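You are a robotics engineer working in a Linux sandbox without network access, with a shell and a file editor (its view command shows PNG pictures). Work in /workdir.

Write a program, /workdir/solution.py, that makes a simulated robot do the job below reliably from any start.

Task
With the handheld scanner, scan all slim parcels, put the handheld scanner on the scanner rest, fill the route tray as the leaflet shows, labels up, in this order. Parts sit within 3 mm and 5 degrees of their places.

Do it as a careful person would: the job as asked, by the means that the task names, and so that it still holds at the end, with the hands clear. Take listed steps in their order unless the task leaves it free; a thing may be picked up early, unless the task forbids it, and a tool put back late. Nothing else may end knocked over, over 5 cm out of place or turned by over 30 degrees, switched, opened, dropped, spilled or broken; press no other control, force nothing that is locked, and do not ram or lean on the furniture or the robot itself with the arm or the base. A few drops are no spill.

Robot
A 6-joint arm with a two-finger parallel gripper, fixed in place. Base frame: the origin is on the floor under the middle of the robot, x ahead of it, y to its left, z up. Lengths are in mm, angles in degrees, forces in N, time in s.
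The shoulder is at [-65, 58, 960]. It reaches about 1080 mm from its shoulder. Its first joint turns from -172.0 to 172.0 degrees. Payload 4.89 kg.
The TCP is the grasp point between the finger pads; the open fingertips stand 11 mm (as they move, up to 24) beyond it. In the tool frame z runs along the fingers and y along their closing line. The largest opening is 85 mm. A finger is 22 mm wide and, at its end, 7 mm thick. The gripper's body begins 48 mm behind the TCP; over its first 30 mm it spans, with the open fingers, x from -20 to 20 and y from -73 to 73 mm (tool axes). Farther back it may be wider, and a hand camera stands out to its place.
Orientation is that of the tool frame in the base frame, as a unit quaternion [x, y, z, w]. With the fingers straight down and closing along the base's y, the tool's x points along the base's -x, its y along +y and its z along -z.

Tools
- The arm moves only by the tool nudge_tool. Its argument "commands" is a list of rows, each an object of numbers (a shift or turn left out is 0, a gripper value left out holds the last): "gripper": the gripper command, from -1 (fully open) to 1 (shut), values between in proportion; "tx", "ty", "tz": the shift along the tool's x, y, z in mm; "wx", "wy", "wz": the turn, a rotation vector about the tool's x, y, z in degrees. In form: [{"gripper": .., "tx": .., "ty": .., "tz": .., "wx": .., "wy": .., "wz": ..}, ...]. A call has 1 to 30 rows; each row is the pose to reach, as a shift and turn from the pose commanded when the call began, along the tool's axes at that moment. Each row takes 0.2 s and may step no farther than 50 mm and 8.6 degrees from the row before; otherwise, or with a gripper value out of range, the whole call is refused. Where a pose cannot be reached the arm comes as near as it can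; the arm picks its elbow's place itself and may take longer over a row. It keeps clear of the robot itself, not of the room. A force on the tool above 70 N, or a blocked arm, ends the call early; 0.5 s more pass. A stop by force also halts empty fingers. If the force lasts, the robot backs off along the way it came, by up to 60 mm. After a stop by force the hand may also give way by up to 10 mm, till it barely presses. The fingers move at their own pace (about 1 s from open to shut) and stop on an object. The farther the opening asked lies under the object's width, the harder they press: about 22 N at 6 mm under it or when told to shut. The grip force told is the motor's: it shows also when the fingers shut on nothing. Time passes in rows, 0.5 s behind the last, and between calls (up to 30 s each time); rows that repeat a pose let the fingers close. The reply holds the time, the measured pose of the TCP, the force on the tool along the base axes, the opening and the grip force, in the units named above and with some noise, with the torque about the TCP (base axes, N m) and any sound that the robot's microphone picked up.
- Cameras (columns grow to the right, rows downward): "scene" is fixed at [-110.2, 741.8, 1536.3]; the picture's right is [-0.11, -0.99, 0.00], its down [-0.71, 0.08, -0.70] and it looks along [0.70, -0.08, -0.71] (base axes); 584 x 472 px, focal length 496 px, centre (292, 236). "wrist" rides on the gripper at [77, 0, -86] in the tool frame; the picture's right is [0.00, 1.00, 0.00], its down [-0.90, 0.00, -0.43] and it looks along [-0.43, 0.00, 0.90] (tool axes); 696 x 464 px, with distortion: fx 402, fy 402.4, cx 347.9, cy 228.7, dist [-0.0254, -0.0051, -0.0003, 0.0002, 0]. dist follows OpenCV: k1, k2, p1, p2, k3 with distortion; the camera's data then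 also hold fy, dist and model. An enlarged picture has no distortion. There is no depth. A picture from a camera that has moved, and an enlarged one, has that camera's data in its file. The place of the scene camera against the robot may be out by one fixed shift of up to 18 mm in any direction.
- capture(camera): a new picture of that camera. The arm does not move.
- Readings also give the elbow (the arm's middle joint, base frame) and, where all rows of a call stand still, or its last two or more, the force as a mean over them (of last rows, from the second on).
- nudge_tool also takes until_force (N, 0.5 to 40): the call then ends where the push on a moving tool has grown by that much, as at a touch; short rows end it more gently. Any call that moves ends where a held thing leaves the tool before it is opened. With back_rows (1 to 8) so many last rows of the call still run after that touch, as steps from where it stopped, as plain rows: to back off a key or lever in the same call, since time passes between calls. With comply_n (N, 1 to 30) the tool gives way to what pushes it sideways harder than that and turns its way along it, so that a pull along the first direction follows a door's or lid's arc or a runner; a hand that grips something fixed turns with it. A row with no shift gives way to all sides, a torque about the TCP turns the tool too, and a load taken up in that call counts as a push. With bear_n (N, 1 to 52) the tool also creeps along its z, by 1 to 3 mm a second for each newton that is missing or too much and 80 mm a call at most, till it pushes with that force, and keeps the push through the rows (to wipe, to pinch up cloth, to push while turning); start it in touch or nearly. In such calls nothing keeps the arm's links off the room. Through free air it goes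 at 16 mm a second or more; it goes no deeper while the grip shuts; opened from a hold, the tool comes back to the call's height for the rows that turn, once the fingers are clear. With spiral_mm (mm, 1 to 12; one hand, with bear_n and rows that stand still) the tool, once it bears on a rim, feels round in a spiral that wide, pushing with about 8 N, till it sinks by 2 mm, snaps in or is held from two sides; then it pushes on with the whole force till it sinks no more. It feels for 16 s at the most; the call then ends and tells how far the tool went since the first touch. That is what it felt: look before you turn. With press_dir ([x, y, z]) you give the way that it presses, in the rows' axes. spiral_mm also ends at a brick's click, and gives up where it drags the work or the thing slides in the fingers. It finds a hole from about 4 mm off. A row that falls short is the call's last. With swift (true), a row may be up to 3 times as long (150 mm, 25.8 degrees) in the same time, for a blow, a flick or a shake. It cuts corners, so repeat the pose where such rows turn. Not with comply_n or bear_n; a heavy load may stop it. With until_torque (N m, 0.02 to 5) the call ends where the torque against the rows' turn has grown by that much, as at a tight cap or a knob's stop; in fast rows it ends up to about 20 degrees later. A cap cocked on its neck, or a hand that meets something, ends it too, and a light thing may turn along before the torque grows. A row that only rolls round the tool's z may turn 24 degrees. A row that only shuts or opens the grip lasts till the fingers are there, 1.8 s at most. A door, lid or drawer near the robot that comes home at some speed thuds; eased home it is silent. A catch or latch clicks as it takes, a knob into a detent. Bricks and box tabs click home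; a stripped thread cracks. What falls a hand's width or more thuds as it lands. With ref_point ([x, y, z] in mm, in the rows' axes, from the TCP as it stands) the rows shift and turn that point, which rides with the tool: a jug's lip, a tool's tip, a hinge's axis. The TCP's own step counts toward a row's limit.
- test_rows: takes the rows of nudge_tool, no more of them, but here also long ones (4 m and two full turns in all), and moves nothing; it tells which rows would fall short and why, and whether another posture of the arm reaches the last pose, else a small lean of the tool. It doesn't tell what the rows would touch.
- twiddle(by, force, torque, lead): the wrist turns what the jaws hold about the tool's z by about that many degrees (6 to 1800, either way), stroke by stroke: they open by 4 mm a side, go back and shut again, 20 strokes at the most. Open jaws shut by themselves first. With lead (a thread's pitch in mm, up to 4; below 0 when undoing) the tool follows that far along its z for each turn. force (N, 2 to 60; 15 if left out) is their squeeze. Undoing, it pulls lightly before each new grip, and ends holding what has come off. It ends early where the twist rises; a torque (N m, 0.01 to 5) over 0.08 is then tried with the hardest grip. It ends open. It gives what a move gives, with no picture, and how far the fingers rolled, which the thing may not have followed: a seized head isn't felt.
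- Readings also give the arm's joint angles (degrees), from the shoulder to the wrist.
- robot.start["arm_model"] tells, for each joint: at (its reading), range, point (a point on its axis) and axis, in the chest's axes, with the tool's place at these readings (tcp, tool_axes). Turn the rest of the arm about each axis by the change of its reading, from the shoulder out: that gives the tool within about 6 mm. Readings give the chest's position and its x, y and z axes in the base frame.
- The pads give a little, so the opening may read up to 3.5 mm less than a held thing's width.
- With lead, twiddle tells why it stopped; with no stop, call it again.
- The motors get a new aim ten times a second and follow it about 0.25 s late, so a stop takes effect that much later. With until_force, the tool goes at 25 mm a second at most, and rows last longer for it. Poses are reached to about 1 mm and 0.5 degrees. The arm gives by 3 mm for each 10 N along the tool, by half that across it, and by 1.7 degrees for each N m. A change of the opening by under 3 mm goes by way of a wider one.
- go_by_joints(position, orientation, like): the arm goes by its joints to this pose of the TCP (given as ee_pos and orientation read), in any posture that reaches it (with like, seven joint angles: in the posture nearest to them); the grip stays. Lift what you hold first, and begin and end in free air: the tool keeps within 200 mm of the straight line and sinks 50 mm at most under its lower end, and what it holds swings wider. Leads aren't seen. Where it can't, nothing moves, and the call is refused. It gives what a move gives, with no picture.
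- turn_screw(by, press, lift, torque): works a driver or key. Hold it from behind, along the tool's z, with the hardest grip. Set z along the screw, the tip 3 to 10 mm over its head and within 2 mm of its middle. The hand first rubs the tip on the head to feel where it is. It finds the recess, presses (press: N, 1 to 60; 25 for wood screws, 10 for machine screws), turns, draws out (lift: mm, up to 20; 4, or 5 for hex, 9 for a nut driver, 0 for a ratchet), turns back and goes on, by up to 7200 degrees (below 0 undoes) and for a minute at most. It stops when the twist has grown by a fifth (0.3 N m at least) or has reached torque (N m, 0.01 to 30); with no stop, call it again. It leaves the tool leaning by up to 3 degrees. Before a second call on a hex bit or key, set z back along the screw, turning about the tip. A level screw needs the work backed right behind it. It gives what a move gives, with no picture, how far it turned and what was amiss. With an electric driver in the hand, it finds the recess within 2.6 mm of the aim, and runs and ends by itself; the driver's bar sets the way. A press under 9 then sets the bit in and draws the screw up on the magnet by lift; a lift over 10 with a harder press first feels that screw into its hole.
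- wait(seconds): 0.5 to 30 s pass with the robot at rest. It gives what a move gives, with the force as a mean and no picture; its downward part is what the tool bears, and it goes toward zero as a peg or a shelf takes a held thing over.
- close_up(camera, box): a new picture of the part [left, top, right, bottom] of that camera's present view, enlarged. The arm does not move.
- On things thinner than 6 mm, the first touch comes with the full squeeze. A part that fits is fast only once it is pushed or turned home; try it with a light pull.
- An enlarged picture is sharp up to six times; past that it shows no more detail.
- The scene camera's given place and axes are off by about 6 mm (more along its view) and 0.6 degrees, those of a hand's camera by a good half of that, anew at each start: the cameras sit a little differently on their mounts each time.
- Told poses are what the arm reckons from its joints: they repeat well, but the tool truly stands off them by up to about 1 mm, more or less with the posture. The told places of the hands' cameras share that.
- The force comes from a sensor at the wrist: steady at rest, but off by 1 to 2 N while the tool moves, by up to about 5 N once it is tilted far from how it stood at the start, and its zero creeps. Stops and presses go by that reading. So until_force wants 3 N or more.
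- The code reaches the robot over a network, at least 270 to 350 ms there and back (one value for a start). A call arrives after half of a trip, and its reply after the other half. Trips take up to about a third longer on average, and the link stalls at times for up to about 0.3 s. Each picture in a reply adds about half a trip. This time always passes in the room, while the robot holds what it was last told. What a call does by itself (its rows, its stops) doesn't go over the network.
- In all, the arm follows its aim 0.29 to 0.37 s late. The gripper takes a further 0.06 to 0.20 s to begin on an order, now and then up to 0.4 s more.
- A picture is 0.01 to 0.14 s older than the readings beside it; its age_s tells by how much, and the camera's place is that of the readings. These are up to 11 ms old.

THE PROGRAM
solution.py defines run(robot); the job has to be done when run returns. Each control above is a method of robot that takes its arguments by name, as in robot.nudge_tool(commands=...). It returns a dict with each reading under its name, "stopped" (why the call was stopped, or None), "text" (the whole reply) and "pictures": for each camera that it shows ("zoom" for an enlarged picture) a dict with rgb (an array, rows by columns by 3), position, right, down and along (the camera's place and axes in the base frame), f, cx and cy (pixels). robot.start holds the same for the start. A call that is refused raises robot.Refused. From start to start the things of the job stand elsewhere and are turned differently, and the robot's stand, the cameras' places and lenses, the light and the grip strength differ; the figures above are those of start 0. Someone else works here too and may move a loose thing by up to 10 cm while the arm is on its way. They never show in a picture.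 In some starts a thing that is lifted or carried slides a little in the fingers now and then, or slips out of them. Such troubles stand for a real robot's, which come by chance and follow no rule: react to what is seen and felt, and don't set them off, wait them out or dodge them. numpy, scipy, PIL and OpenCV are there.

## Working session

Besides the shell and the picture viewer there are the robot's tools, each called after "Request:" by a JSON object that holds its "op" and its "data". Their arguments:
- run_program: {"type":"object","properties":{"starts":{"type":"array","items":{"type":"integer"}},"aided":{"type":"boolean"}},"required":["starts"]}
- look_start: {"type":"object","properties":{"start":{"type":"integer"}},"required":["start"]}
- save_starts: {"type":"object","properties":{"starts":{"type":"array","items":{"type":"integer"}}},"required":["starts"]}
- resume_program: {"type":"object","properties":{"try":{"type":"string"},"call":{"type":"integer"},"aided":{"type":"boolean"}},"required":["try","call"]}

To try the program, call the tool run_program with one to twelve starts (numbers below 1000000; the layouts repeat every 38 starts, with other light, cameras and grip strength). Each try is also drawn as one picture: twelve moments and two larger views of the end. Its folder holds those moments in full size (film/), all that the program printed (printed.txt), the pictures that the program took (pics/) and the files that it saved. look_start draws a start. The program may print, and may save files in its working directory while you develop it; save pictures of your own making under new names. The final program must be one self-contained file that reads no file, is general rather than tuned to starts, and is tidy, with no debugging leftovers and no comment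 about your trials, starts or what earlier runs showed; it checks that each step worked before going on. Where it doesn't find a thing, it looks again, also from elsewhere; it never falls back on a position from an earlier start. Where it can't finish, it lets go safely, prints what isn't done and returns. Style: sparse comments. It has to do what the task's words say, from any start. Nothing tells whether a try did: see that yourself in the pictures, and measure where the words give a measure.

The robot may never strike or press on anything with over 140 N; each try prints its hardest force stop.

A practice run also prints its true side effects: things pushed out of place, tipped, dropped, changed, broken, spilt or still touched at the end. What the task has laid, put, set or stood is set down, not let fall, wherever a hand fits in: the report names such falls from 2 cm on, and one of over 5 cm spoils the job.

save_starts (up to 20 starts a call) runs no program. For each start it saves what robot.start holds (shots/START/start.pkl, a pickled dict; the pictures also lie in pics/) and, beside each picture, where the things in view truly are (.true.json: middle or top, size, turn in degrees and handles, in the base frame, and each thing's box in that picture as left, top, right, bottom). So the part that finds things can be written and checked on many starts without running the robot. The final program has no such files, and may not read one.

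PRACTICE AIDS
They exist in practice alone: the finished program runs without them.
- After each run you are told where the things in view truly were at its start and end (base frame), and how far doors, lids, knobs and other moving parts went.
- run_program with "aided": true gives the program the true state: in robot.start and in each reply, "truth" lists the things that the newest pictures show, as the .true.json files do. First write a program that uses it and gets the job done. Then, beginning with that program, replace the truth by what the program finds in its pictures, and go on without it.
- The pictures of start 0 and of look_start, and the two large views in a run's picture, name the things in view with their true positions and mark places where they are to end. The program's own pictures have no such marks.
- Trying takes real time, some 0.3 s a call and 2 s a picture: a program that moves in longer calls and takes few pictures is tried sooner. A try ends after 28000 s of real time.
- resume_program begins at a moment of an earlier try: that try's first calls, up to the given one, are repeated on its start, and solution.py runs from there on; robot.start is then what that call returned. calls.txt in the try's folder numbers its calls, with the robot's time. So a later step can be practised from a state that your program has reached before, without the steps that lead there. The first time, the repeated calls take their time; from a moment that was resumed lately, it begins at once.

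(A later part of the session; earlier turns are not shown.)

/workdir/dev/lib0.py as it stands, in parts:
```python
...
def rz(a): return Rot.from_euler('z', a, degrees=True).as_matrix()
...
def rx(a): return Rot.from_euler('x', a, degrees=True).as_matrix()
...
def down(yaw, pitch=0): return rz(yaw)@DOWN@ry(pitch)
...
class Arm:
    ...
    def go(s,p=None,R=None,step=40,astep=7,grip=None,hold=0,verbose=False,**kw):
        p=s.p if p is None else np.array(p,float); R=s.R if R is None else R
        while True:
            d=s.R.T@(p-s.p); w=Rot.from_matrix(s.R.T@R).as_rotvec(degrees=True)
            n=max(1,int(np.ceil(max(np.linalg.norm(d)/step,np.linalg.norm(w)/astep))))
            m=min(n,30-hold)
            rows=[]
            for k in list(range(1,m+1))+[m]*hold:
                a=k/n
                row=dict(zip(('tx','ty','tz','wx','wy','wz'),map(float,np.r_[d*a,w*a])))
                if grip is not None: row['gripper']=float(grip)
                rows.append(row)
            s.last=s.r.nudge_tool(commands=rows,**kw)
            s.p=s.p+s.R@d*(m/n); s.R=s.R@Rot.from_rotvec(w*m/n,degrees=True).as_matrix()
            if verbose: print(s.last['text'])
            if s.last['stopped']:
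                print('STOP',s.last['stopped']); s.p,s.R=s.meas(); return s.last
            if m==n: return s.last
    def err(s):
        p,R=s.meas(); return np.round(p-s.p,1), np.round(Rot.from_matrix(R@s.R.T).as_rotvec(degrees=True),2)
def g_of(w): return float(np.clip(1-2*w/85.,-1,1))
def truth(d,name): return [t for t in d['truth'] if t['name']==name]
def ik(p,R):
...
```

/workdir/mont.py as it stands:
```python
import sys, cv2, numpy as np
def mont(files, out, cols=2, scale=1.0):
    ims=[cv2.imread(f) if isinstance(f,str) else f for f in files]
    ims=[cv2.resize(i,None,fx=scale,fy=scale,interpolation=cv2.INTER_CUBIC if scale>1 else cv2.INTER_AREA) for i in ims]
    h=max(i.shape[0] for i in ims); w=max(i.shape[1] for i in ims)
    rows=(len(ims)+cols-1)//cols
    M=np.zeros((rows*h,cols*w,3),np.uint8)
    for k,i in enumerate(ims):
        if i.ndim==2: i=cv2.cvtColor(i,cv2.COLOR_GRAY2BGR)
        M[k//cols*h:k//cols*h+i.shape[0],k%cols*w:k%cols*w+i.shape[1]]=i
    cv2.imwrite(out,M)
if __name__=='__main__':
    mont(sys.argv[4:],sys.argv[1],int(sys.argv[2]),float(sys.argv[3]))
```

View /workdir/tmp/a.png

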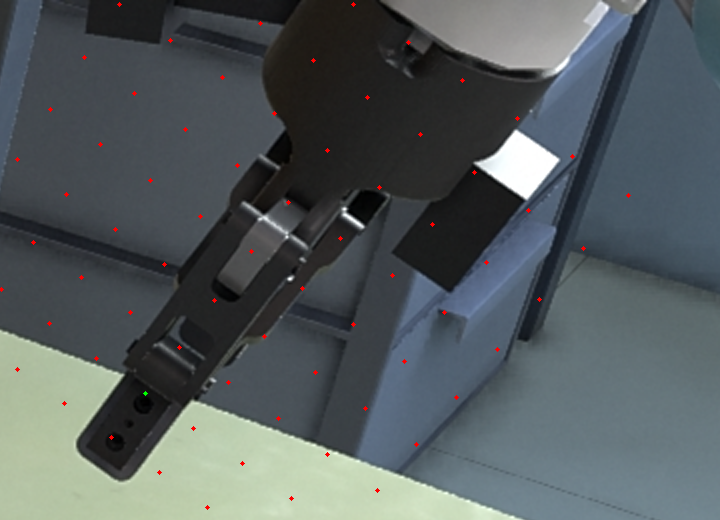

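Request:
{"op": "run_program", "data": {"starts": [0], "aided": true}}

```text
start 0: the program ran to its end; ended at 26 s after 16 calls; force stops 0; side effects: sort stand is still touched; scan key l is still touched; scan key r is still touched; picture: runs/005_start0/film.png
truly, at the start (base frame, mm): handheld scanner middle [883.0, 237.0, 820.0], turned -42.0 degrees; scanner rest top [883.0, 237.0, 810.0], turned -42.0 degrees; slim parcel middle [386.0, 708.0, 783.0], turned -46.0 degrees; slim parcel middle [415.0, 936.0, 780.0], turned -51.0 degrees; slim parcel middle [450.0, 765.0, 785.0], turned 129.0 degrees; slim parcel middle [285.0, 822.0, 781.0], turned -52.0 degrees; slim parcel middle [515.0, 821.0, 782.0], turned -47.0 degrees; slim parcel middle [350.0, 879.0, 784.0], turned 134.0 degrees; white divider middle [729.0, 291.0, 774.0], turned -42.0 degrees; white divider middle [756.0, 320.0, 774.0], turned -42.0 degrees; white divider middle [783.0, 350.0, 774.0], turned -42.0 degrees; white divider middle [810.0, 380.0, 774.0], turned -42.0 degrees; orange route card middle [836.0, 410.0, 796.0], turned -42.0 degrees
truly, at the end (base frame, mm): handheld scanner middle [883.0, 237.0, 919.0], turned -42.0 degrees; scanner rest top [883.0, 237.0, 909.0], turned -42.0 degrees; slim parcel middle [386.0, 708.0, 783.0], turned -46.0 degrees; slim parcel middle [415.0, 936.0, 780.0], turned -51.0 degrees; slim parcel middle [450.0, 765.0, 785.0], turned 129.0 degrees; slim parcel middle [285.0, 822.0, 781.0], turned -52.0 degrees; slim parcel middle [515.0, 821.0, 782.0], turned -47.0 degrees; slim parcel middle [350.0, 879.0, 784.0], turned 134.0 degrees; white divider middle [731.0, 289.0, 867.0], turned -42.0 degrees; white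 divider middle [757.0, 319.0, 868.0], turned -42.0 degrees; white divider middle [784.0, 349.0, 868.0], turned -42.0 degrees; white divider middle [810.0, 379.0, 869.0], turned -42.0 degrees; orange route card middle [836.0, 409.0, 892.0], turned -42.0 degrees; right scan key middle [918.0, 222.0, 920.0], slid to 0.5 (shut 0.0, open 1.0); left scan key middle [864.0, 270.0, 918.0], slid to 1.0 (shut 0.0, open 1.0); scanner power key middle [941.0, 247.0, 921.0], slid to -0.0 (shut 0.0, open 1.0)
truly, parts that move: left scan key slides from 0 (shut) to 1 (open) mm: -0 at the start, -0 to 1 on the way, 1 at the end; right scan key slides from 0 (shut) to 1 (open) mm: -0 at the start, -0 to 0.5 on the way, 0.5 at the end; scanner power key slides from 0 (shut) to 1 (open) mm: -0 at the start, -0 to -0 on the way, -0 at the end
clock: 9.6
ee_pos: [894.5, 249.7, 823.2]
orientation: [0.872, 0.388, 0.274, -0.12]
wrist_force: [0.9, -0.1, 0.2]
wrist_torque: [0.09, 0.13, 0.07]
width: 85.2
finger_force: 0.1
joint angles: [1.0, 53.2, 0.0, 73.7, 152.5, 65.5, 138.7]
elbow: [400.1, 13.1, 1215.0]
joints allow a turn about the tool's z of: [30.0, -310.0]
chest position: [-0.1, 0.1, 960.0]
chest axes: [[1.0, 0.0, 0.0], [0.0, 1.0, 0.0], [0.0, 0.0, 1.0]]
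80 80.4 0.1 [0.7, -0.2, 0.2] [] [('left scan key', -0.0), ('right scan key', -0.0), ('scanner power key', -0.0)]
78 78.4 0.6 [1.0, -0.7, 0.0] [] [('left scan key', -0.0), ('right scan key', -0.0), ('scanner power key', -0.0)]
76 77.2 1.5 [1.3, -0.9, 0.2] [] [('left scan key', -0.0), ('right scan key', 0.2), ('scanner power key', -0.0)]
74 76.0 5.9 [2.0, -1.7, 0.6] ['heard: click'] [('right scan key', 0.3), ('left scan key', 0.9), ('scanner power key', -0.0)]
72 76.0 13.3 [1.6, -0.1, -0.2] [] [('left scan key', 0.9), ('right scan key', 0.4), ('scanner power key', -0.0)]
70 76.0 21.9 [-1.1, -0.6, -0.5] [] [('left scan key', 0.9), ('right scan key', 0.5), ('scanner power key', -0.0)]
clock: 25.1
ee_pos: [894.9, 249.3, 922.5]
orientation: [0.871, 0.39, 0.275, -0.121]
wrist_force: [0.8, -0.3, -8.7]
mean force: [0.47, -0.07, -8.04]
wrist_torque: [-0.12, -0.19, 0.08]
width: 76.0
finger_force: 21.4
joint angles: [1.0, 45.8, 0.0, 71.2, 142.4, 65.3, 138.3]
elbow: [365.0, 11.9, 1256.0]
joints allow a turn about the tool's z of: [30.0, -310.0]
chest position: [0.1, 0.1, 960.0]
chest axes: [[1.0, 0.0, -0.0003], [0.0, 1.0, -0.0001], [0.0003, 0.0001, 1.0]]
heard: click
```

```bash
cd /workdir; cd runs/005_start0/pics; python3 /workdir/mont.py /workdir/tmp/a.png 3 0.8 $(ls *.png | tail -n +3)
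```

```text
(no output)
```

View /workdir/tmp/a.png

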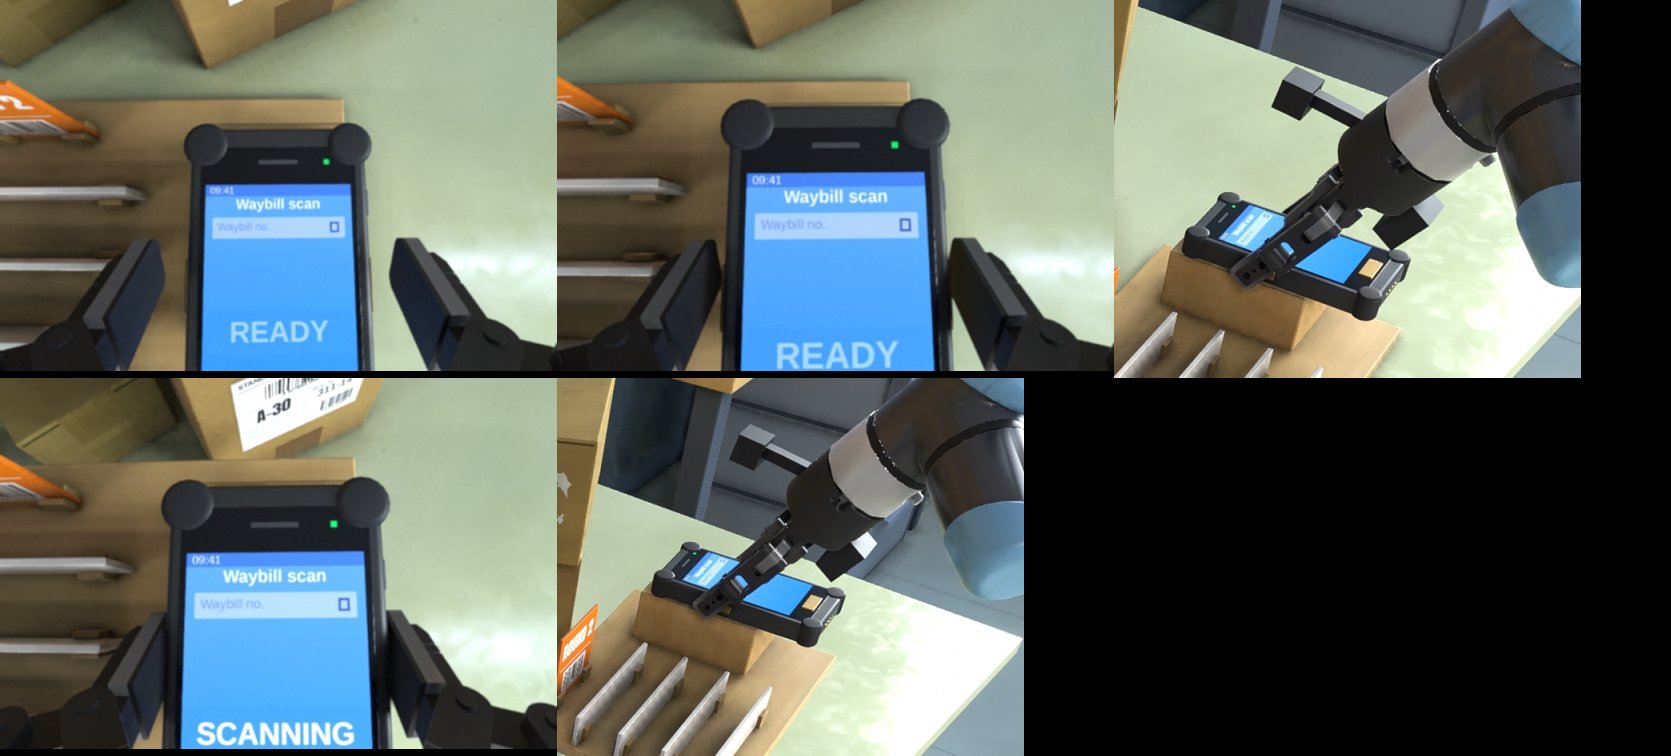

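```bash
cd /workdir; cat > dev/e1.py <<'EOF'
def heard(r): return [l for l in r['text'].split('\n') if 'heard' in l]
def run(robot):
    a=Arm(robot)
    sc=truth(robot.start,'handheld scanner')[0]; c=np.array(sc['centre']); yaw=sc['yaw']
    parcels=truth(robot.start,'slim parcel')
    S=rz(yaw); rel=np.array([0,13,10.5]); Rrel=down(-90,35)
    g=c+S@rel; R=S@Rrel
    a.go([600,450,1050],down(-70,0))
    a.go(g+[0,0,120],R)
    a.go(g+[0,0,15]); a.go(g,step=5)
    r=a.go(grip=1,hold=5); print(r['width'],heard(r))
    r=a.go(g+[0,0,100],hold=3); print(r['text'])
    robot.capture(camera='wrist')
    robot.close_up(camera='scene',box=[400,20,560,170])
    def pose(L,d,beta,h):
        Q=rz(h-90)@rx(-beta)
        return L-Q@[0,80+d,0]+Q@rel, Q@Rrel
    a.go([650,350,1050])
    for k,beta,h in ((0,35,90),(3,60,110),(2,80,131)):
        P=parcels[k]; L=np.array(P['centre'])+[0,0,P['size'][2]/2]
        for d in (250,200,150,120,90,60):
            p,R=pose(L,d,beta,h); j,D=ik(p,R)
            if D>812 or abs(j[5])>174: print('skip',k,d,D,j); continue
            r=a.go(p,R,hold=3); print(k,beta,d,heard(r),a.err(),r['joint angles'])
            if d==120 or heard(r): robot.capture(camera='wrist')
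        a.go(a.p+[0,0,100])
EOF
cat dev/lib0.py dev/e1.py > solution.py
```

```text
(no output)
```

Request:
{"op": "run_program", "data": {"starts": [0], "aided": true}}

```text
start 0: the program ran to its end; ended at 44 s after 25 calls; force stops 0; side effects: scan key l is still touched; scan key r is still touched; picture: runs/006_start0/film.png
truly, at the start (base frame, mm): handheld scanner middle [883.0, 237.0, 820.0], turned -42.0 degrees; scanner rest top [883.0, 237.0, 810.0], turned -42.0 degrees; slim parcel middle [386.0, 708.0, 783.0], turned -46.0 degrees; slim parcel middle [415.0, 936.0, 780.0], turned -51.0 degrees; slim parcel middle [450.0, 765.0, 785.0], turned 129.0 degrees; slim parcel middle [285.0, 822.0, 781.0], turned -52.0 degrees; slim parcel middle [515.0, 821.0, 782.0], turned -47.0 degrees; slim parcel middle [350.0, 879.0, 784.0], turned 134.0 degrees; white divider middle [729.0, 291.0, 774.0], turned -42.0 degrees; white divider middle [756.0, 320.0, 774.0], turned -42.0 degrees; white divider middle [783.0, 350.0, 774.0], turned -42.0 degrees; white divider middle [810.0, 380.0, 774.0], turned -42.0 degrees; orange route card middle [836.0, 410.0, 796.0], turned -42.0 degrees
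truly, at the end (base frame, mm): handheld scanner middle [313.0, 741.0, 989.0], turned 20.0 degrees; scanner rest top [883.0, 237.0, 810.0], turned -42.0 degrees; slim parcel middle [386.0, 708.0, 783.0], turned -46.0 degrees; slim parcel middle [415.0, 936.0, 780.0], turned -51.0 degrees; slim parcel middle [450.0, 765.0, 785.0], turned 129.0 degrees; slim parcel middle [285.0, 822.0, 781.0], turned -52.0 degrees; slim parcel middle [515.0, 821.0, 782.0], turned -47.0 degrees; slim parcel middle [350.0, 879.0, 784.0], turned 134.0 degrees; white divider middle [783.0, 350.0, 774.0], turned -42.0 degrees; white divider middle [810.0, 380.0, 774.0], turned -42.0 degrees; orange route card middle [836.0, 410.0, 796.0], turned -42.0 degrees; left scan key middle [277.0, 734.0, 978.0], slid to 1.2 (shut 0.0, open 1.0); scanner power key middle [340.0, 776.0, 950.0], slid to -0.0 (shut 0.0, open 1.0); front scan key middle [321.0, 719.0, 1044.0], slid to -0.0 (shut 0.0, open 1.0); grey inbound tray middle [400.0, 822.0, 756.0], turned -49.0 degrees; blue route tray middle [630.0, 583.0, 768.0], turned -49.0 degrees
truly, parts that move: scanner power key slides from 0 (shut) to 1 (open) mm: -0 at the start, -0 to -0 on the way, -0 at the end; left scan key slides from 0 (shut) to 1 (open) mm: 1.2 at the start, 1.2 to 1.2 on the way, 1.2 at the end; front scan key slides from 0 (shut) to 1 (open) mm: -0 at the start, -0 to -0 on the way, -0 at the end
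5.2 ['heard: click, click, click']
clock: 14.1
ee_pos: [892.2, 247.6, 930.5]
orientation: [0.871, 0.389, 0.274, -0.122]
wrist_force: [0.6, -0.3, -2.6]
mean force: [0.41, -0.26, -2.75]
wrist_torque: [0.14, 0.06, 0.04]
width: 75.2
finger_force: 21.2
joint angles: [0.8, 44.9, 0.0, 71.5, 141.7, 65.1, 138.4]
elbow: [359.9, 11.0, 1261.1]
joints allow a turn about the tool's z of: [30.0, -310.0]
chest position: [0.0, 0.1, 960.0]
chest axes: [[1.0, 0.0, -0.0001], [0.0, 1.0, 0.0], [0.0001, 0.0, 1.0]]
0 35 250 [] (array([0.1, 0.3, 0.6]), array([ 0.  ,  0.16, -0.16])) [40.5, 10.2, 0.0, 99.7, 109.8, 90.0, 130.7]
0 35 200 [] (array([-0.2,  0.6,  0.3]), array([-0.  ,  0.16, -0.16])) [43.6, 16.0, 0.0, 96.9, 112.8, 90.0, 133.8]
0 35 150 [] (array([-0.2,  0.6, -0.1]), array([-0.  ,  0.16, -0.16])) [46.4, 22.0, 0.0, 93.2, 115.1, 90.0, 136.6]
0 35 120 [] (array([0.2, 0.7, 0.2]), array([-0.  ,  0.16, -0.16])) [47.9, 25.6, 0.0, 90.5, 116.1, 90.0, 138.1]
0 35 90 [] (array([-0.3, -0. ,  0.3]), array([-0.08,  0.08, -0.16])) [49.4, 29.2, 0.0, 87.8, 116.9, 90.0, 139.6]
0 35 60 [] (array([0.2, 0.5, 0.4]), array([-0.  ,  0.16, -0.16])) [50.7, 33.0, 0.0, 84.5, 117.4, 90.0, 140.9]
3 60 250 [] (array([-0. ,  0.6,  0.1]), array([ 0.16, -0.2 ,  0.07])) [63.4, 51.3, 0.0, 22.1, 55.9, 108.0, 136.1]
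3 60 200 [] (array([0.1, 0.9, 0.4]), array([-0.2 , -0.08,  0.11])) [64.6, 55.2, 0.0, 21.2, 58.1, 107.7, 137.4]
3 60 150 [] (array([ 0.3,  0.9, -0.2]), array([-0.2 , -0.08,  0.11])) [65.8, 59.5, 0.0, 19.3, 60.2, 107.3, 138.6]
3 60 120 [] (array([-0.1,  0.6,  0.2]), array([-0.2 , -0.08,  0.11])) [66.6, 62.7, 0.0, 16.9, 60.7, 107.1, 139.3]
3 60 90 [] (array([0.5, 0.6, 0.2]), array([-0.2 , -0.08,  0.11])) [67.2, 66.8, 0.0, 12.3, 60.1, 106.9, 139.9]
skip 3 60 815.9840297460458 [ 67.82712916  71.96222918   5.72001235  58.61754598 106.48313571
 140.61372737]
skip 2 250 892.0422640712843 [ 61.9247911   65.15811986   0.          45.50433004 131.33596492
 118.40172539]
skip 2 200 877.0140159226804 [ 62.43686676  68.16348636   0.          48.08735183 131.16195711
 119.04228526]
skip 2 150 864.5337780292482 [ 62.94470852  71.26695909   0.          50.77565657 130.98590188
 119.67416456]
skip 2 120 858.3168092299658 [ 63.24737357  73.17007011   0.          52.43309416 130.87934134
 120.04913965]
skip 2 90 853.0799480739472 [ 63.54850429  75.0994796    0.          54.11938835 130.77211973
 120.42101086]
skip 2 60 848.8418245442183 [ 63.84809759  77.0511233    0.          55.83046386 130.66426482
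 120.78978779]
```

```bash
cd /workdir; cd runs/006_start0/pics; ls; head -3 ../printed.txt; python3 /workdir/mont.py /workdir/tmp/a.png 3 0.8 $(ls *.png | tail -n +3) ../film/09*.png ../film/07*.png
```

```text
000_scene.json
000_scene.png
000_wrist.json
000_wrist.png
009_wrist.json
009_wrist.png
010_zoom.json
010_zoom.png
018_wrist.json
018_wrist.png
028_wrist.json
028_wrist.png
75.2 ['heard: click, click, click']
clock: 14.1
ee_pos: [892.2, 247.6, 930.5]
```

View /workdir/tmp/a.png

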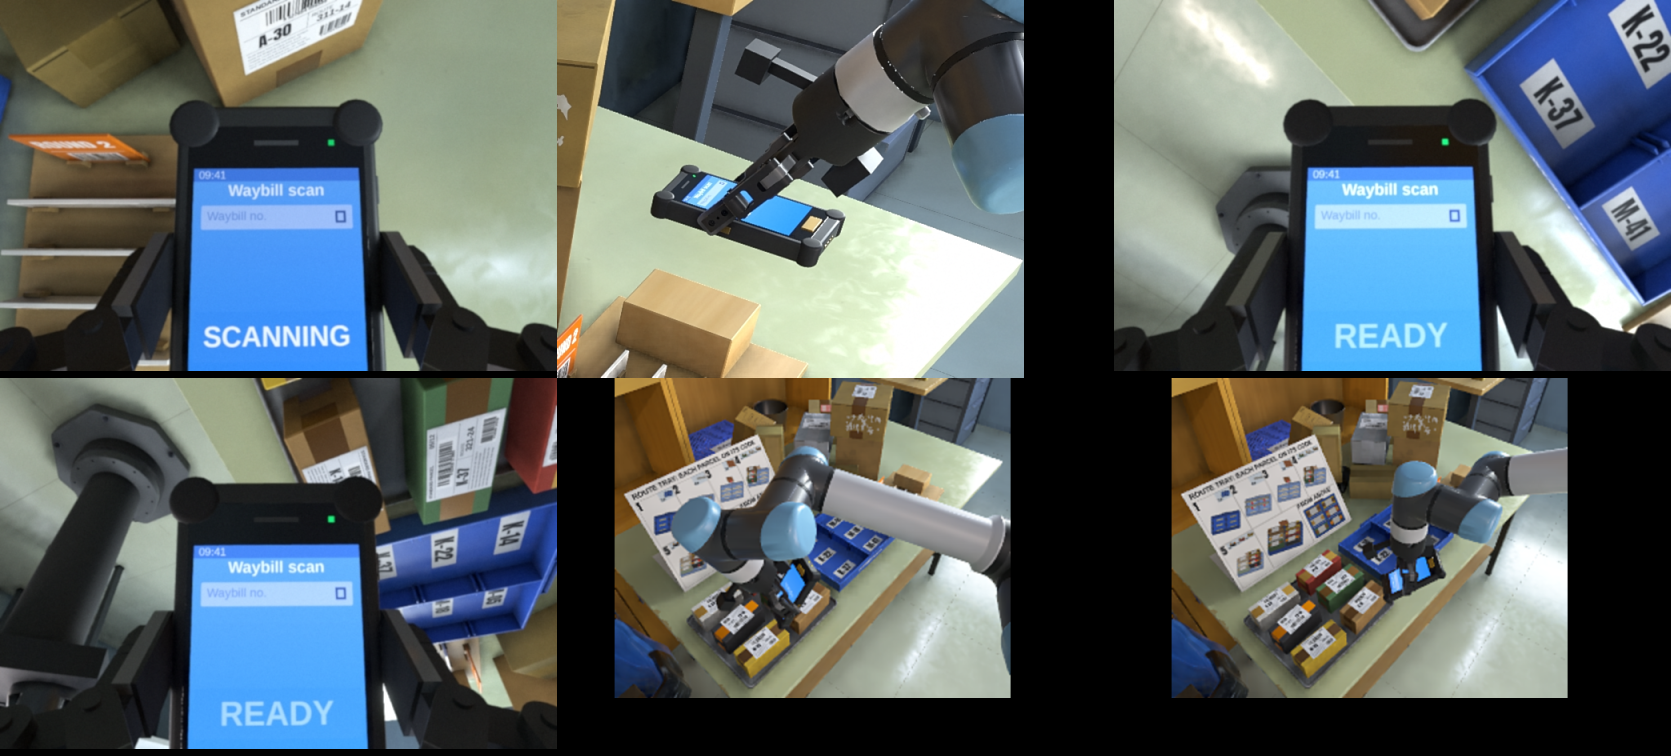

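```bash
cd /workdir; cat > dev/e1.py <<'EOF'
def heard(r): return [l for l in r['text'].split('\n') if 'heard' in l]
def st(r):
    s=truth(r,'handheld scanner')
    return r['clock'],r['width'],r['finger_force'],heard(r),[(t['name'][:5],t['now']) for t in r['truth'] if 'now' in t and 'scan key' in t['name']],s and (s[0]['centre'],s[0]['tilt'])
def run(robot):
    a=Arm(robot)
    sc=truth(robot.start,'handheld scanner')[0]; c=np.array(sc['centre']); yaw=sc['yaw']
    S=rz(yaw); rel=np.array([0,13,10.5]); Rrel=down(-90,35)
    g=c+S@rel; R=S@Rrel
    a.go([600,450,1050],down(-70,0))
    a.go(g+[0,0,120],R)
    a.go(g+[0,0,15]); a.go(g,step=5); robot.capture(camera='wrist')
    r=a.go(grip=1,hold=1); print(st(r))
    r=a.go(g+[0,0,12]); print(st(r))
    for k in range(6):
        r=robot.wait(seconds=0.5); print(r['clock']); robot.capture(camera='wrist')
    for w in (73,74,74.5,75,75.5,76,76.5):
        r=a.go(grip=g_of(w),hold=2); print(w,st(r))
        r=a.go(grip=g_of(69),hold=2); print('  ',st(r))
        robot.capture(camera='wrist')
EOF
cat dev/lib0.py dev/e1.py > solution.py
```

```text
(no output)
```

Request:
{"op": "run_program", "data": {"starts": [0], "aided": true}}

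```text
start 0: the program ran to its end; ended at 54 s after 40 calls; force stops 0; side effects: scanner is still touched; picture: runs/007_start0/film.png
truly, at the start (base frame, mm): handheld scanner middle [883.0, 237.0, 820.0], turned -42.0 degrees; scanner rest top [883.0, 237.0, 810.0], turned -42.0 degrees; slim parcel middle [386.0, 708.0, 783.0], turned -46.0 degrees; slim parcel middle [415.0, 936.0, 780.0], turned -51.0 degrees; slim parcel middle [450.0, 765.0, 785.0], turned 129.0 degrees; slim parcel middle [285.0, 822.0, 781.0], turned -52.0 degrees; slim parcel middle [515.0, 821.0, 782.0], turned -47.0 degrees; slim parcel middle [350.0, 879.0, 784.0], turned 134.0 degrees; white divider middle [729.0, 291.0, 774.0], turned -42.0 degrees; white divider middle [756.0, 320.0, 774.0], turned -42.0 degrees; white divider middle [783.0, 350.0, 774.0], turned -42.0 degrees; white divider middle [810.0, 380.0, 774.0], turned -42.0 degrees; orange route card middle [836.0, 410.0, 796.0], turned -42.0 degrees
truly, at the end (base frame, mm): handheld scanner middle [884.0, 239.0, 820.0], turned -42.0 degrees; scanner rest top [883.0, 237.0, 810.0], turned -42.0 degrees; slim parcel middle [386.0, 708.0, 783.0], turned -46.0 degrees; slim parcel middle [415.0, 936.0, 780.0], turned -51.0 degrees; slim parcel middle [450.0, 765.0, 785.0], turned 129.0 degrees; slim parcel middle [285.0, 822.0, 781.0], turned -52.0 degrees; slim parcel middle [515.0, 821.0, 782.0], turned -47.0 degrees; slim parcel middle [350.0, 879.0, 784.0], turned 134.0 degrees; white divider middle [729.0, 291.0, 774.0], turned -42.0 degrees; white divider middle [756.0, 320.0, 774.0], turned -42.0 degrees; white divider middle [783.0, 350.0, 774.0], turned -42.0 degrees; white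 divider middle [810.0, 380.0, 774.0], turned -42.0 degrees; orange route card middle [836.0, 410.0, 796.0], turned -42.0 degrees; left scan key middle [864.0, 273.0, 820.0], slid to -0.0 (shut 0.0, open 1.0); right scan key middle [919.0, 223.0, 820.0], slid to -0.0 (shut 0.0, open 1.0); scanner power key middle [942.0, 248.0, 820.0], slid to -0.0 (shut 0.0, open 1.0)
truly, parts that move: left scan key slides from 0 (shut) to 1 (open) mm: -0 at the start, -0 to 1.2 on the way, -0 at the end; right scan key slides from 0 (shut) to 1 (open) mm: -0 at the start, -0 to 1.2 on the way, -0 at the end; scanner power key slides from 0 (shut) to 1 (open) mm: -0 at the start, -0 to -0 on the way, -0 at the end
(11.9, 75.2, 21.2, ['heard: click, click, click, click'], [('left ', 1.2), ('right', 1.2)], ([883.0, 237.0, 820.0], 0))
(13.0, 75.2, 21.8, [], [('left ', 1.2), ('right', 1.2)], ([883.0, 237.0, 832.0], 0))
14.3
16.0
17.7
19.4
21.1
22.8
73 (24.8, 75.2, 6.3, ['heard: click, click, click'], [], ([882.0, 238.0, 827.0], 12))
   (26.4, 75.2, 20.8, [], [], ([883.0, 238.0, 826.0], 12))
74 (29.0, 74.4, 0.1, [], [], ([884.0, 239.0, 820.0], 0))
   (30.9, 74.0, 12.9, [], [], ([884.0, 239.0, 820.0], 0))
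74.5 (33.4, 74.8, 0.0, [], [('left ', -0.0), ('right', -0.0)], ([884.0, 239.0, 820.0], 0))
   (35.6, 74.0, 12.7, [], [('left ', -0.0), ('right', -0.0)], ([884.0, 239.0, 820.0], 0))
75 (38.2, 75.6, 0.2, [], [('left ', -0.0), ('right', -0.0)], ([884.0, 239.0, 820.0], 0))
   (40.0, 74.0, 13.2, [], [('left ', -0.0), ('right', -0.0)], ([884.0, 239.0, 820.0], 0))
75.5 (42.5, 75.6, 0.1, [], [('right', -0.0), ('left ', -0.0)], ([884.0, 239.0, 820.0], 0))
   (45.0, 74.0, 13.1, [], [('left ', -0.0), ('right', -0.0)], ([884.0, 239.0, 820.0], 0))
76 (47.5, 76.4, 0.0, [], [('right', -0.0), ('left ', -0.0)], ([884.0, 239.0, 820.0], 0))
   (49.4, 74.0, 12.3, [], [('left ', -0.0), ('right', -0.0)], ([884.0, 239.0, 820.0], 0))
76.5 (51.3, 76.8, 0.0, [], [('left ', -0.0), ('right', -0.0)], ([884.0, 239.0, 820.0], 0))
   (53.8, 74.0, 12.8, [], [('left ', -0.0), ('right', -0.0)], ([884.0, 239.0, 820.0], 0))
```

```bash
cd /workdir; cd runs/007_start0/pics; head -3 ../printed.txt; python3 /workdir/mont.py /workdir/tmp/a.png 7 0.35 $(ls *.png | tail -n +3)
```

```text
(11.9, 75.2, 21.2, ['heard: click, click, click, click'], [('left ', 1.2), ('right', 1.2)], ([883.0, 237.0, 820.0], 0))
(13.0, 75.2, 21.8, [], [('left ', 1.2), ('right', 1.2)], ([883.0, 237.0, 832.0], 0))
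14.3
```

View /workdir/tmp/a.png

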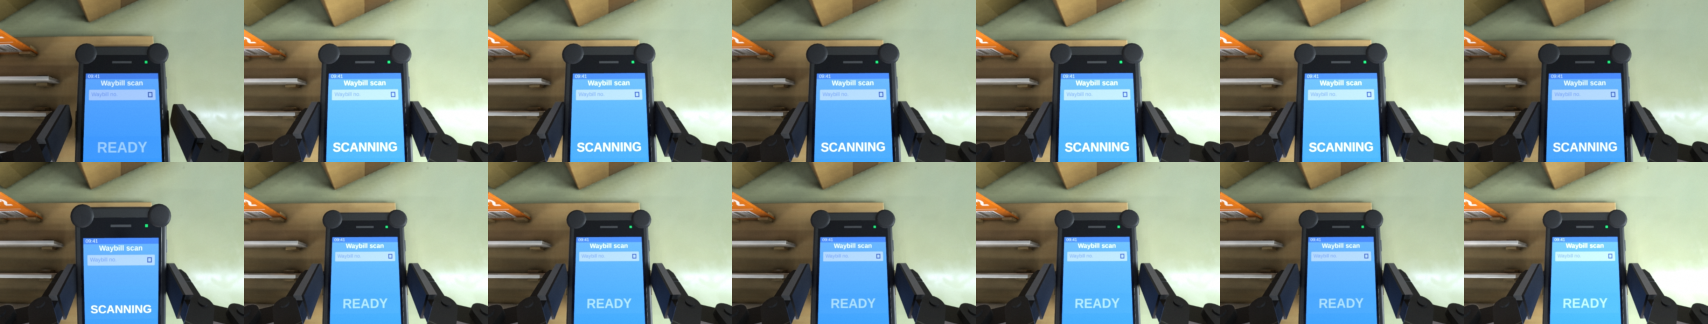

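```bash
cd /workdir; cut -c1-150 runs/006_start0/calls.txt | head -20; python3 - <<'EOF'
import re
s=open('dev/lib0.py').read()
s=s.replace("            if verbose: print(s.last['text'])\n","            if verbose: print(s.last['text'])\n            if heard(s.last): print('   ',s.last['clock'],heard(s.last))\n")
s+="def heard(r): return [l for l in r['text'].split('\\n') if 'heard' in l]\n"
open('dev/lib0.py','w').write(s)
EOF
cat > dev/e1.py <<'EOF'
def run(robot):
    a=Arm(robot)
    sc=truth(robot.start,'handheld scanner')[0]; c=np.array(sc['centre']); yaw=sc['yaw']
    parcels=truth(robot.start,'slim parcel')
    S=rz(yaw); rel=np.array([0,13,10.5]); Rrel=down(-90,35)
    g=c+S@rel; R=S@Rrel
    a.go([600,450,1050],down(-70,0))
    a.go(g+[0,0,120],R)
    a.go(g+[0,0,15]); a.go(g,step=5)
    r=a.go(grip=1,hold=1)
    r=a.go(g+[0,0,100])
    def pose(L,d,beta,h):
        Q=rz(h-90)@rx(-beta)
        return L-Q@[0,80+d,0]+Q@rel, Q@Rrel
    for k,beta,h in ((0,80,110),(3,80,131),(2,80,131)):
        P=parcels[k]; L=np.array(P['centre'])+[0,0,P['size'][2]/2]
        for d in (150,100,60):
            p,R=pose(L,d,beta,h); j,D=ik(p,R)
            if D>812 or abs(j[5])>174: print('skip',k,d,D,j); continue
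            r=a.go(p,R,hold=1,step=48,astep=8.4); print(r['clock'],k,beta,d)
            robot.capture(camera='wrist')
        a.go(a.p+[0,0,100])
EOF
cat dev/lib0.py dev/e1.py > solution.py
```

```text
1 3.3 s nudge_tool
2 6.6 s nudge_tool
3 8.0 s nudge_tool
4 9.5 s nudge_tool
5 12.0 s nudge_tool
6 14.1 s nudge_tool
7 14.4 s capture
8 14.8 s close_up
9 17.6 s nudge_tool
10 20.6 s nudge_tool
11 22.5 s nudge_tool
12 24.4 s nudge_tool
13 26.1 s nudge_tool
14 26.4 s capture
15 28.2 s nudge_tool
16 29.9 s nudge_tool
17 31.4 s nudge_tool
18 33.9 s nudge_tool
19 35.8 s nudge_tool
20 37.6 s nudge_tool
```

Request:
{"op": "run_program", "data": {"starts": [5], "aided": true}}

```text
start 5: the program ran to its end; ended at 44 s after 27 calls; force stops 0; side effects: scanner is still touched; scan key l is still touched; scan key r is still touched; picture: runs/008_start5/film.png
truly, at the start (base frame, mm): handheld scanner middle [920.0, -45.0, 820.0], turned -52.0 degrees; scanner rest top [920.0, -45.0, 810.0], turned -52.0 degrees; slim parcel middle [421.0, 460.0, 783.0], turned -46.0 degrees; slim parcel middle [450.0, 688.0, 780.0], turned -51.0 degrees; slim parcel middle [486.0, 517.0, 785.0], turned 129.0 degrees; slim parcel middle [321.0, 575.0, 781.0], turned -52.0 degrees; slim parcel middle [550.0, 574.0, 782.0], turned -47.0 degrees; slim parcel middle [385.0, 631.0, 784.0], turned 134.0 degrees; white divider middle [778.0, 34.0, 774.0], turned -52.0 degrees; white divider middle [809.0, 59.0, 774.0], turned -52.0 degrees; white divider middle [841.0, 83.0, 774.0], turned -52.0 degrees; white divider middle [872.0, 108.0, 774.0], turned -52.0 degrees; orange route card middle [903.0, 133.0, 796.0], turned -52.0 degrees; blue route tray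 middle [665.0, 335.0, 768.0], turned -49.0 degrees; front scan key middle [874.0, -82.0, 829.0], slid to -0.0 (shut 0.0, open 1.0); left scan key middle [907.0, -8.0, 820.0], slid to -0.0 (shut 0.0, open 1.0)
truly, at the end (base frame, mm): handheld scanner middle [503.0, 497.0, 1052.0], turned 41.0 degrees; scanner rest top [920.0, -45.0, 810.0], turned -52.0 degrees; slim parcel middle [421.0, 460.0, 783.0], turned -46.0 degrees; slim parcel middle [450.0, 688.0, 780.0], turned -51.0 degrees; slim parcel middle [486.0, 517.0, 785.0], turned 129.0 degrees; slim parcel middle [321.0, 575.0, 781.0], turned -52.0 degrees; slim parcel middle [550.0, 574.0, 782.0], turned -47.0 degrees; slim parcel middle [385.0, 631.0, 784.0], turned 134.0 degrees; white divider middle [778.0, 34.0, 774.0], turned -52.0 degrees; white divider middle [809.0, 59.0, 774.0], turned -52.0 degrees; white divider middle [841.0, 83.0, 774.0], turned -52.0 degrees; white divider middle [872.0, 108.0, 774.0], turned -52.0 degrees; orange route card middle [903.0, 133.0, 796.0], turned -52.0 degrees; scanner power key middle [525.0, 529.0, 1007.0], slid to -0.0 (shut 0.0, open 1.0); grey inbound tray middle [435.0, 574.0, 756.0], turned -49.0 degrees; route leaflet middle [732.0, 689.0, 883.0], turned -43.0 degrees
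truly, parts that move: front scan key slides from 0 (shut) to 1 (open) mm: -0 at the start, -0 to -0 on the way, -0 at the end; left scan key slides from 0 (shut) to 1 (open) mm: -0 at the start, -0 to 1.3 on the way, 1.3 at the end; scanner power key slides from 0 (shut) to 1 (open) mm: -0 at the start, -0 to -0 on the way, -0 at the end
    12.8 ['heard: click, click, click']
18.7 0 80 150
20.9 0 80 100
22.9 0 80 60
26.9 3 80 150
29.2 3 80 100
31.4 3 80 60
36.5 2 80 150
39.7 2 80 100
41.6 2 80 60
```

```bash
cd /workdir; cd runs/008_start5/pics; head -3 ../printed.txt; python3 /workdir/mont.py /workdir/tmp/a.png 3 0.6 $(ls *.png | tail -n +3)
```

```text
    12.8 ['heard: click, click, click']
18.7 0 80 150
20.9 0 80 100
```

View /workdir/tmp/a.png

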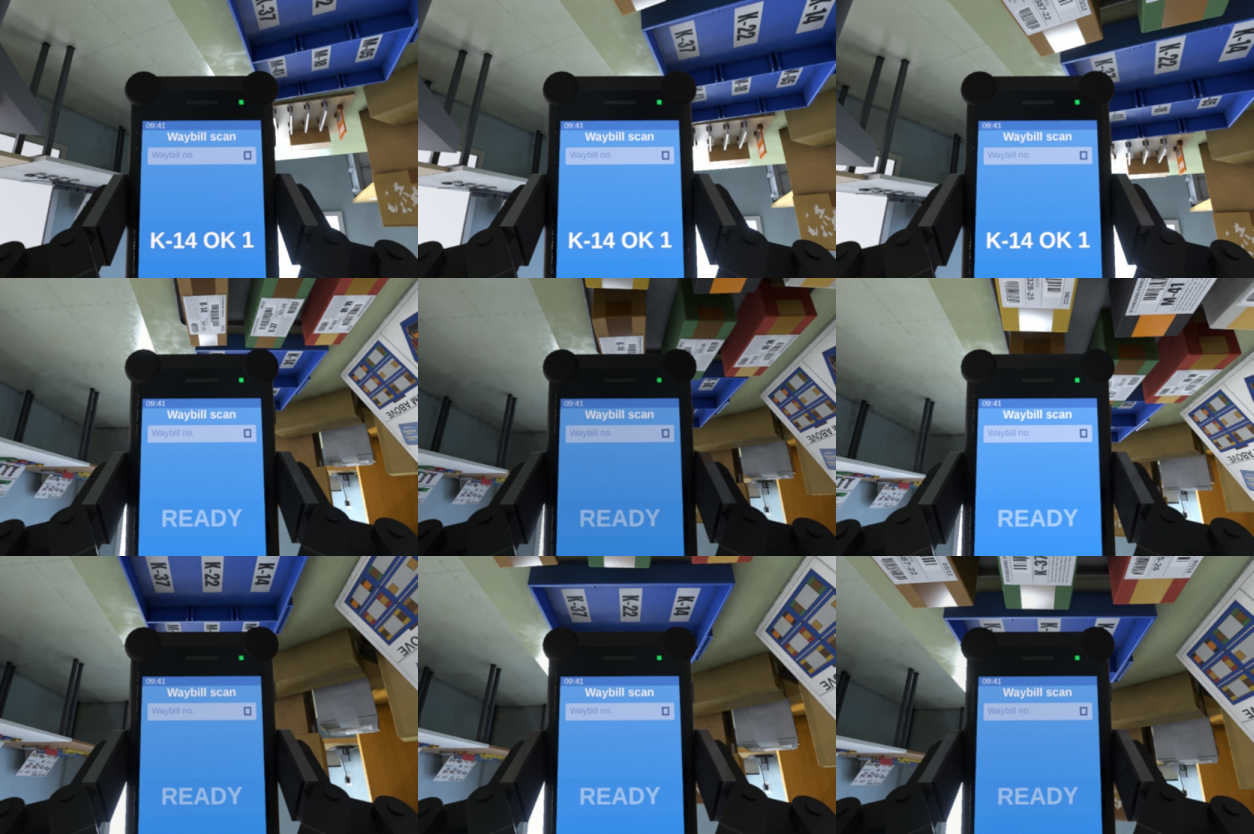

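```bash
cd /workdir; head -7 runs/008_start5/calls.txt; cat > dev/e1.py <<'EOF'
def run(robot):
    a=Arm(robot)
    c=np.array([920,-45,820.]); yaw=-52
    parcels=[[421,460,812],[450,688,806],[486,517,816],[321,575,808],[550,574,810],[385,631,814]]
    S=rz(yaw); rel=np.array([0,13,10.5]); Rrel=down(-90,35)
    g=c+S@rel; R=S@Rrel
    r=a.go(grip=1,hold=1)
    for k in range(4):
        r=robot.wait(seconds=7); print(r['clock']); robot.capture(camera='wrist')
    for w in (72,69,73,69,74,69,75,69,75.5,69,76,69,77,69):
        r=a.go(grip=g_of(w),hold=2); print(w,r['width'],r['finger_force'],[(t['name'][:5],t['now']) for t in r['truth'] if 'now' in t and 'scan key' in t['name']])
    robot.capture(camera='wrist')
    r=a.go(g+[0,0,100],step=48)
    def pose(L,d,beta,h):
        Q=rz(h-90)@rx(-beta)
        return L-Q@[0,80+d,0]+Q@rel, Q@Rrel
    for k,beta,h in ((0,60,90),(2,60,90),(4,60,90),(3,60,90)):
        p,R=pose(np.array(parcels[k]),120,beta,h)
        r=a.go(p,R,hold=1,step=49,astep=8.4); print(r['clock'],k,beta)
        robot.capture(camera='wrist')
EOF
cat dev/lib0.py dev/e1.py > solution.py
```

```text
1 3.2 s nudge_tool
2 7.2 s nudge_tool
3 8.8 s nudge_tool
4 10.4 s nudge_tool
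5 12.8 s nudge_tool
6 14.5 s nudge_tool
7 18.7 s nudge_tool
```

Request:
{"op": "resume_program", "data": {"try": "008_start5", "call": 4, "aided": true}}

```text
start 5: the program ran to its end; ended at 88 s after 33 calls; force stops 0; side effects: scan key l is still touched; scan key r is still touched; picture: runs/009_start5/film.png
truly, at the start (base frame, mm): handheld scanner middle [920.0, -45.0, 820.0], turned -52.0 degrees; scanner rest top [920.0, -45.0, 810.0], turned -52.0 degrees; slim parcel middle [421.0, 460.0, 783.0], turned -46.0 degrees; slim parcel middle [450.0, 688.0, 780.0], turned -51.0 degrees; slim parcel middle [486.0, 517.0, 785.0], turned 129.0 degrees; slim parcel middle [321.0, 575.0, 781.0], turned -52.0 degrees; slim parcel middle [550.0, 574.0, 782.0], turned -47.0 degrees; slim parcel middle [385.0, 631.0, 784.0], turned 134.0 degrees; white divider middle [778.0, 34.0, 774.0], turned -52.0 degrees; white divider middle [809.0, 59.0, 774.0], turned -52.0 degrees; white divider middle [841.0, 83.0, 774.0], turned -52.0 degrees; white divider middle [872.0, 108.0, 774.0], turned -52.0 degrees; orange route card middle [903.0, 133.0, 796.0], turned -52.0 degrees; blue route tray middle [665.0, 335.0, 768.0], turned -49.0 degrees; front scan key middle [874.0, -82.0, 829.0], slid to -0.0 (shut 0.0, open 1.0); left scan key middle [907.0, -8.0, 820.0], slid to -0.0 (shut 0.0, open 1.0)
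truly, at the end (base frame, mm): handheld scanner middle [322.0, 475.0, 981.0], turned 0.0 degrees; scanner rest top [920.0, -45.0, 810.0], turned -52.0 degrees; slim parcel middle [421.0, 460.0, 783.0], turned -46.0 degrees; slim parcel middle [450.0, 688.0, 780.0], turned -51.0 degrees; slim parcel middle [486.0, 517.0, 785.0], turned 129.0 degrees; slim parcel middle [321.0, 575.0, 781.0], turned -52.0 degrees; slim parcel middle [385.0, 631.0, 784.0], turned 134.0 degrees; white divider middle [778.0, 34.0, 774.0], turned -52.0 degrees; white divider middle [809.0, 59.0, 774.0], turned -52.0 degrees; white divider middle [841.0, 83.0, 774.0], turned -52.0 degrees; white divider middle [872.0, 108.0, 774.0], turned -52.0 degrees; orange route card middle [903.0, 133.0, 796.0], turned -52.0 degrees; scanner power key middle [359.0, 501.0, 942.0], slid to -0.0 (shut 0.0, open 1.0); grey inbound tray middle [435.0, 574.0, 756.0], turned -49.0 degrees; blue route tray middle [665.0, 335.0, 768.0], turned -49.0 degrees
truly, parts that move: front scan key slides from 0 (shut) to 1 (open) mm: -0 at the start, -0 to -0 on the way, -0 at the end; left scan key slides from 0 (shut) to 1 (open) mm: -0 at the start, -0 to 1.3 on the way, 1.3 at the end; scanner power key slides from 0 (shut) to 1 (open) mm: -0 at the start, -0 to -0 on the way, -0 at the end
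    12.8 ['heard: click, click, click']
20.8
29.3
37.9
46.5
72 75.2 8.2 []
69 75.2 18.8 []
73 75.2 4.8 []
69 75.2 18.5 []
    56.3 ['heard: click, click']
74 75.2 2.8 []
69 75.2 18.7 []
75 76.3 1.7 []
    61.7 ['heard: click, click']
69 75.2 16.4 []
    64.0 ['heard: click, click']
75.5 76.3 1.5 []
    66.0 ['heard: click']
69 75.2 16.7 []
76 76.6 1.9 []
    70.2 ['heard: click, click']
69 75.2 17.8 []
77 77.7 0.7 []
    73.7 ['heard: click, click']
69 75.2 19.7 []
80.1 0 60
82.2 2 60
84.5 4 60
87.3 3 60
```

```bash
cd /workdir; cd runs/009*/pics; head -3 ../printed.txt; python3 /workdir/mont.py /workdir/tmp/a.png 5 0.4 $(ls *wrist.png)
```

```text
    12.8 ['heard: click, click, click']
20.8
29.3
```

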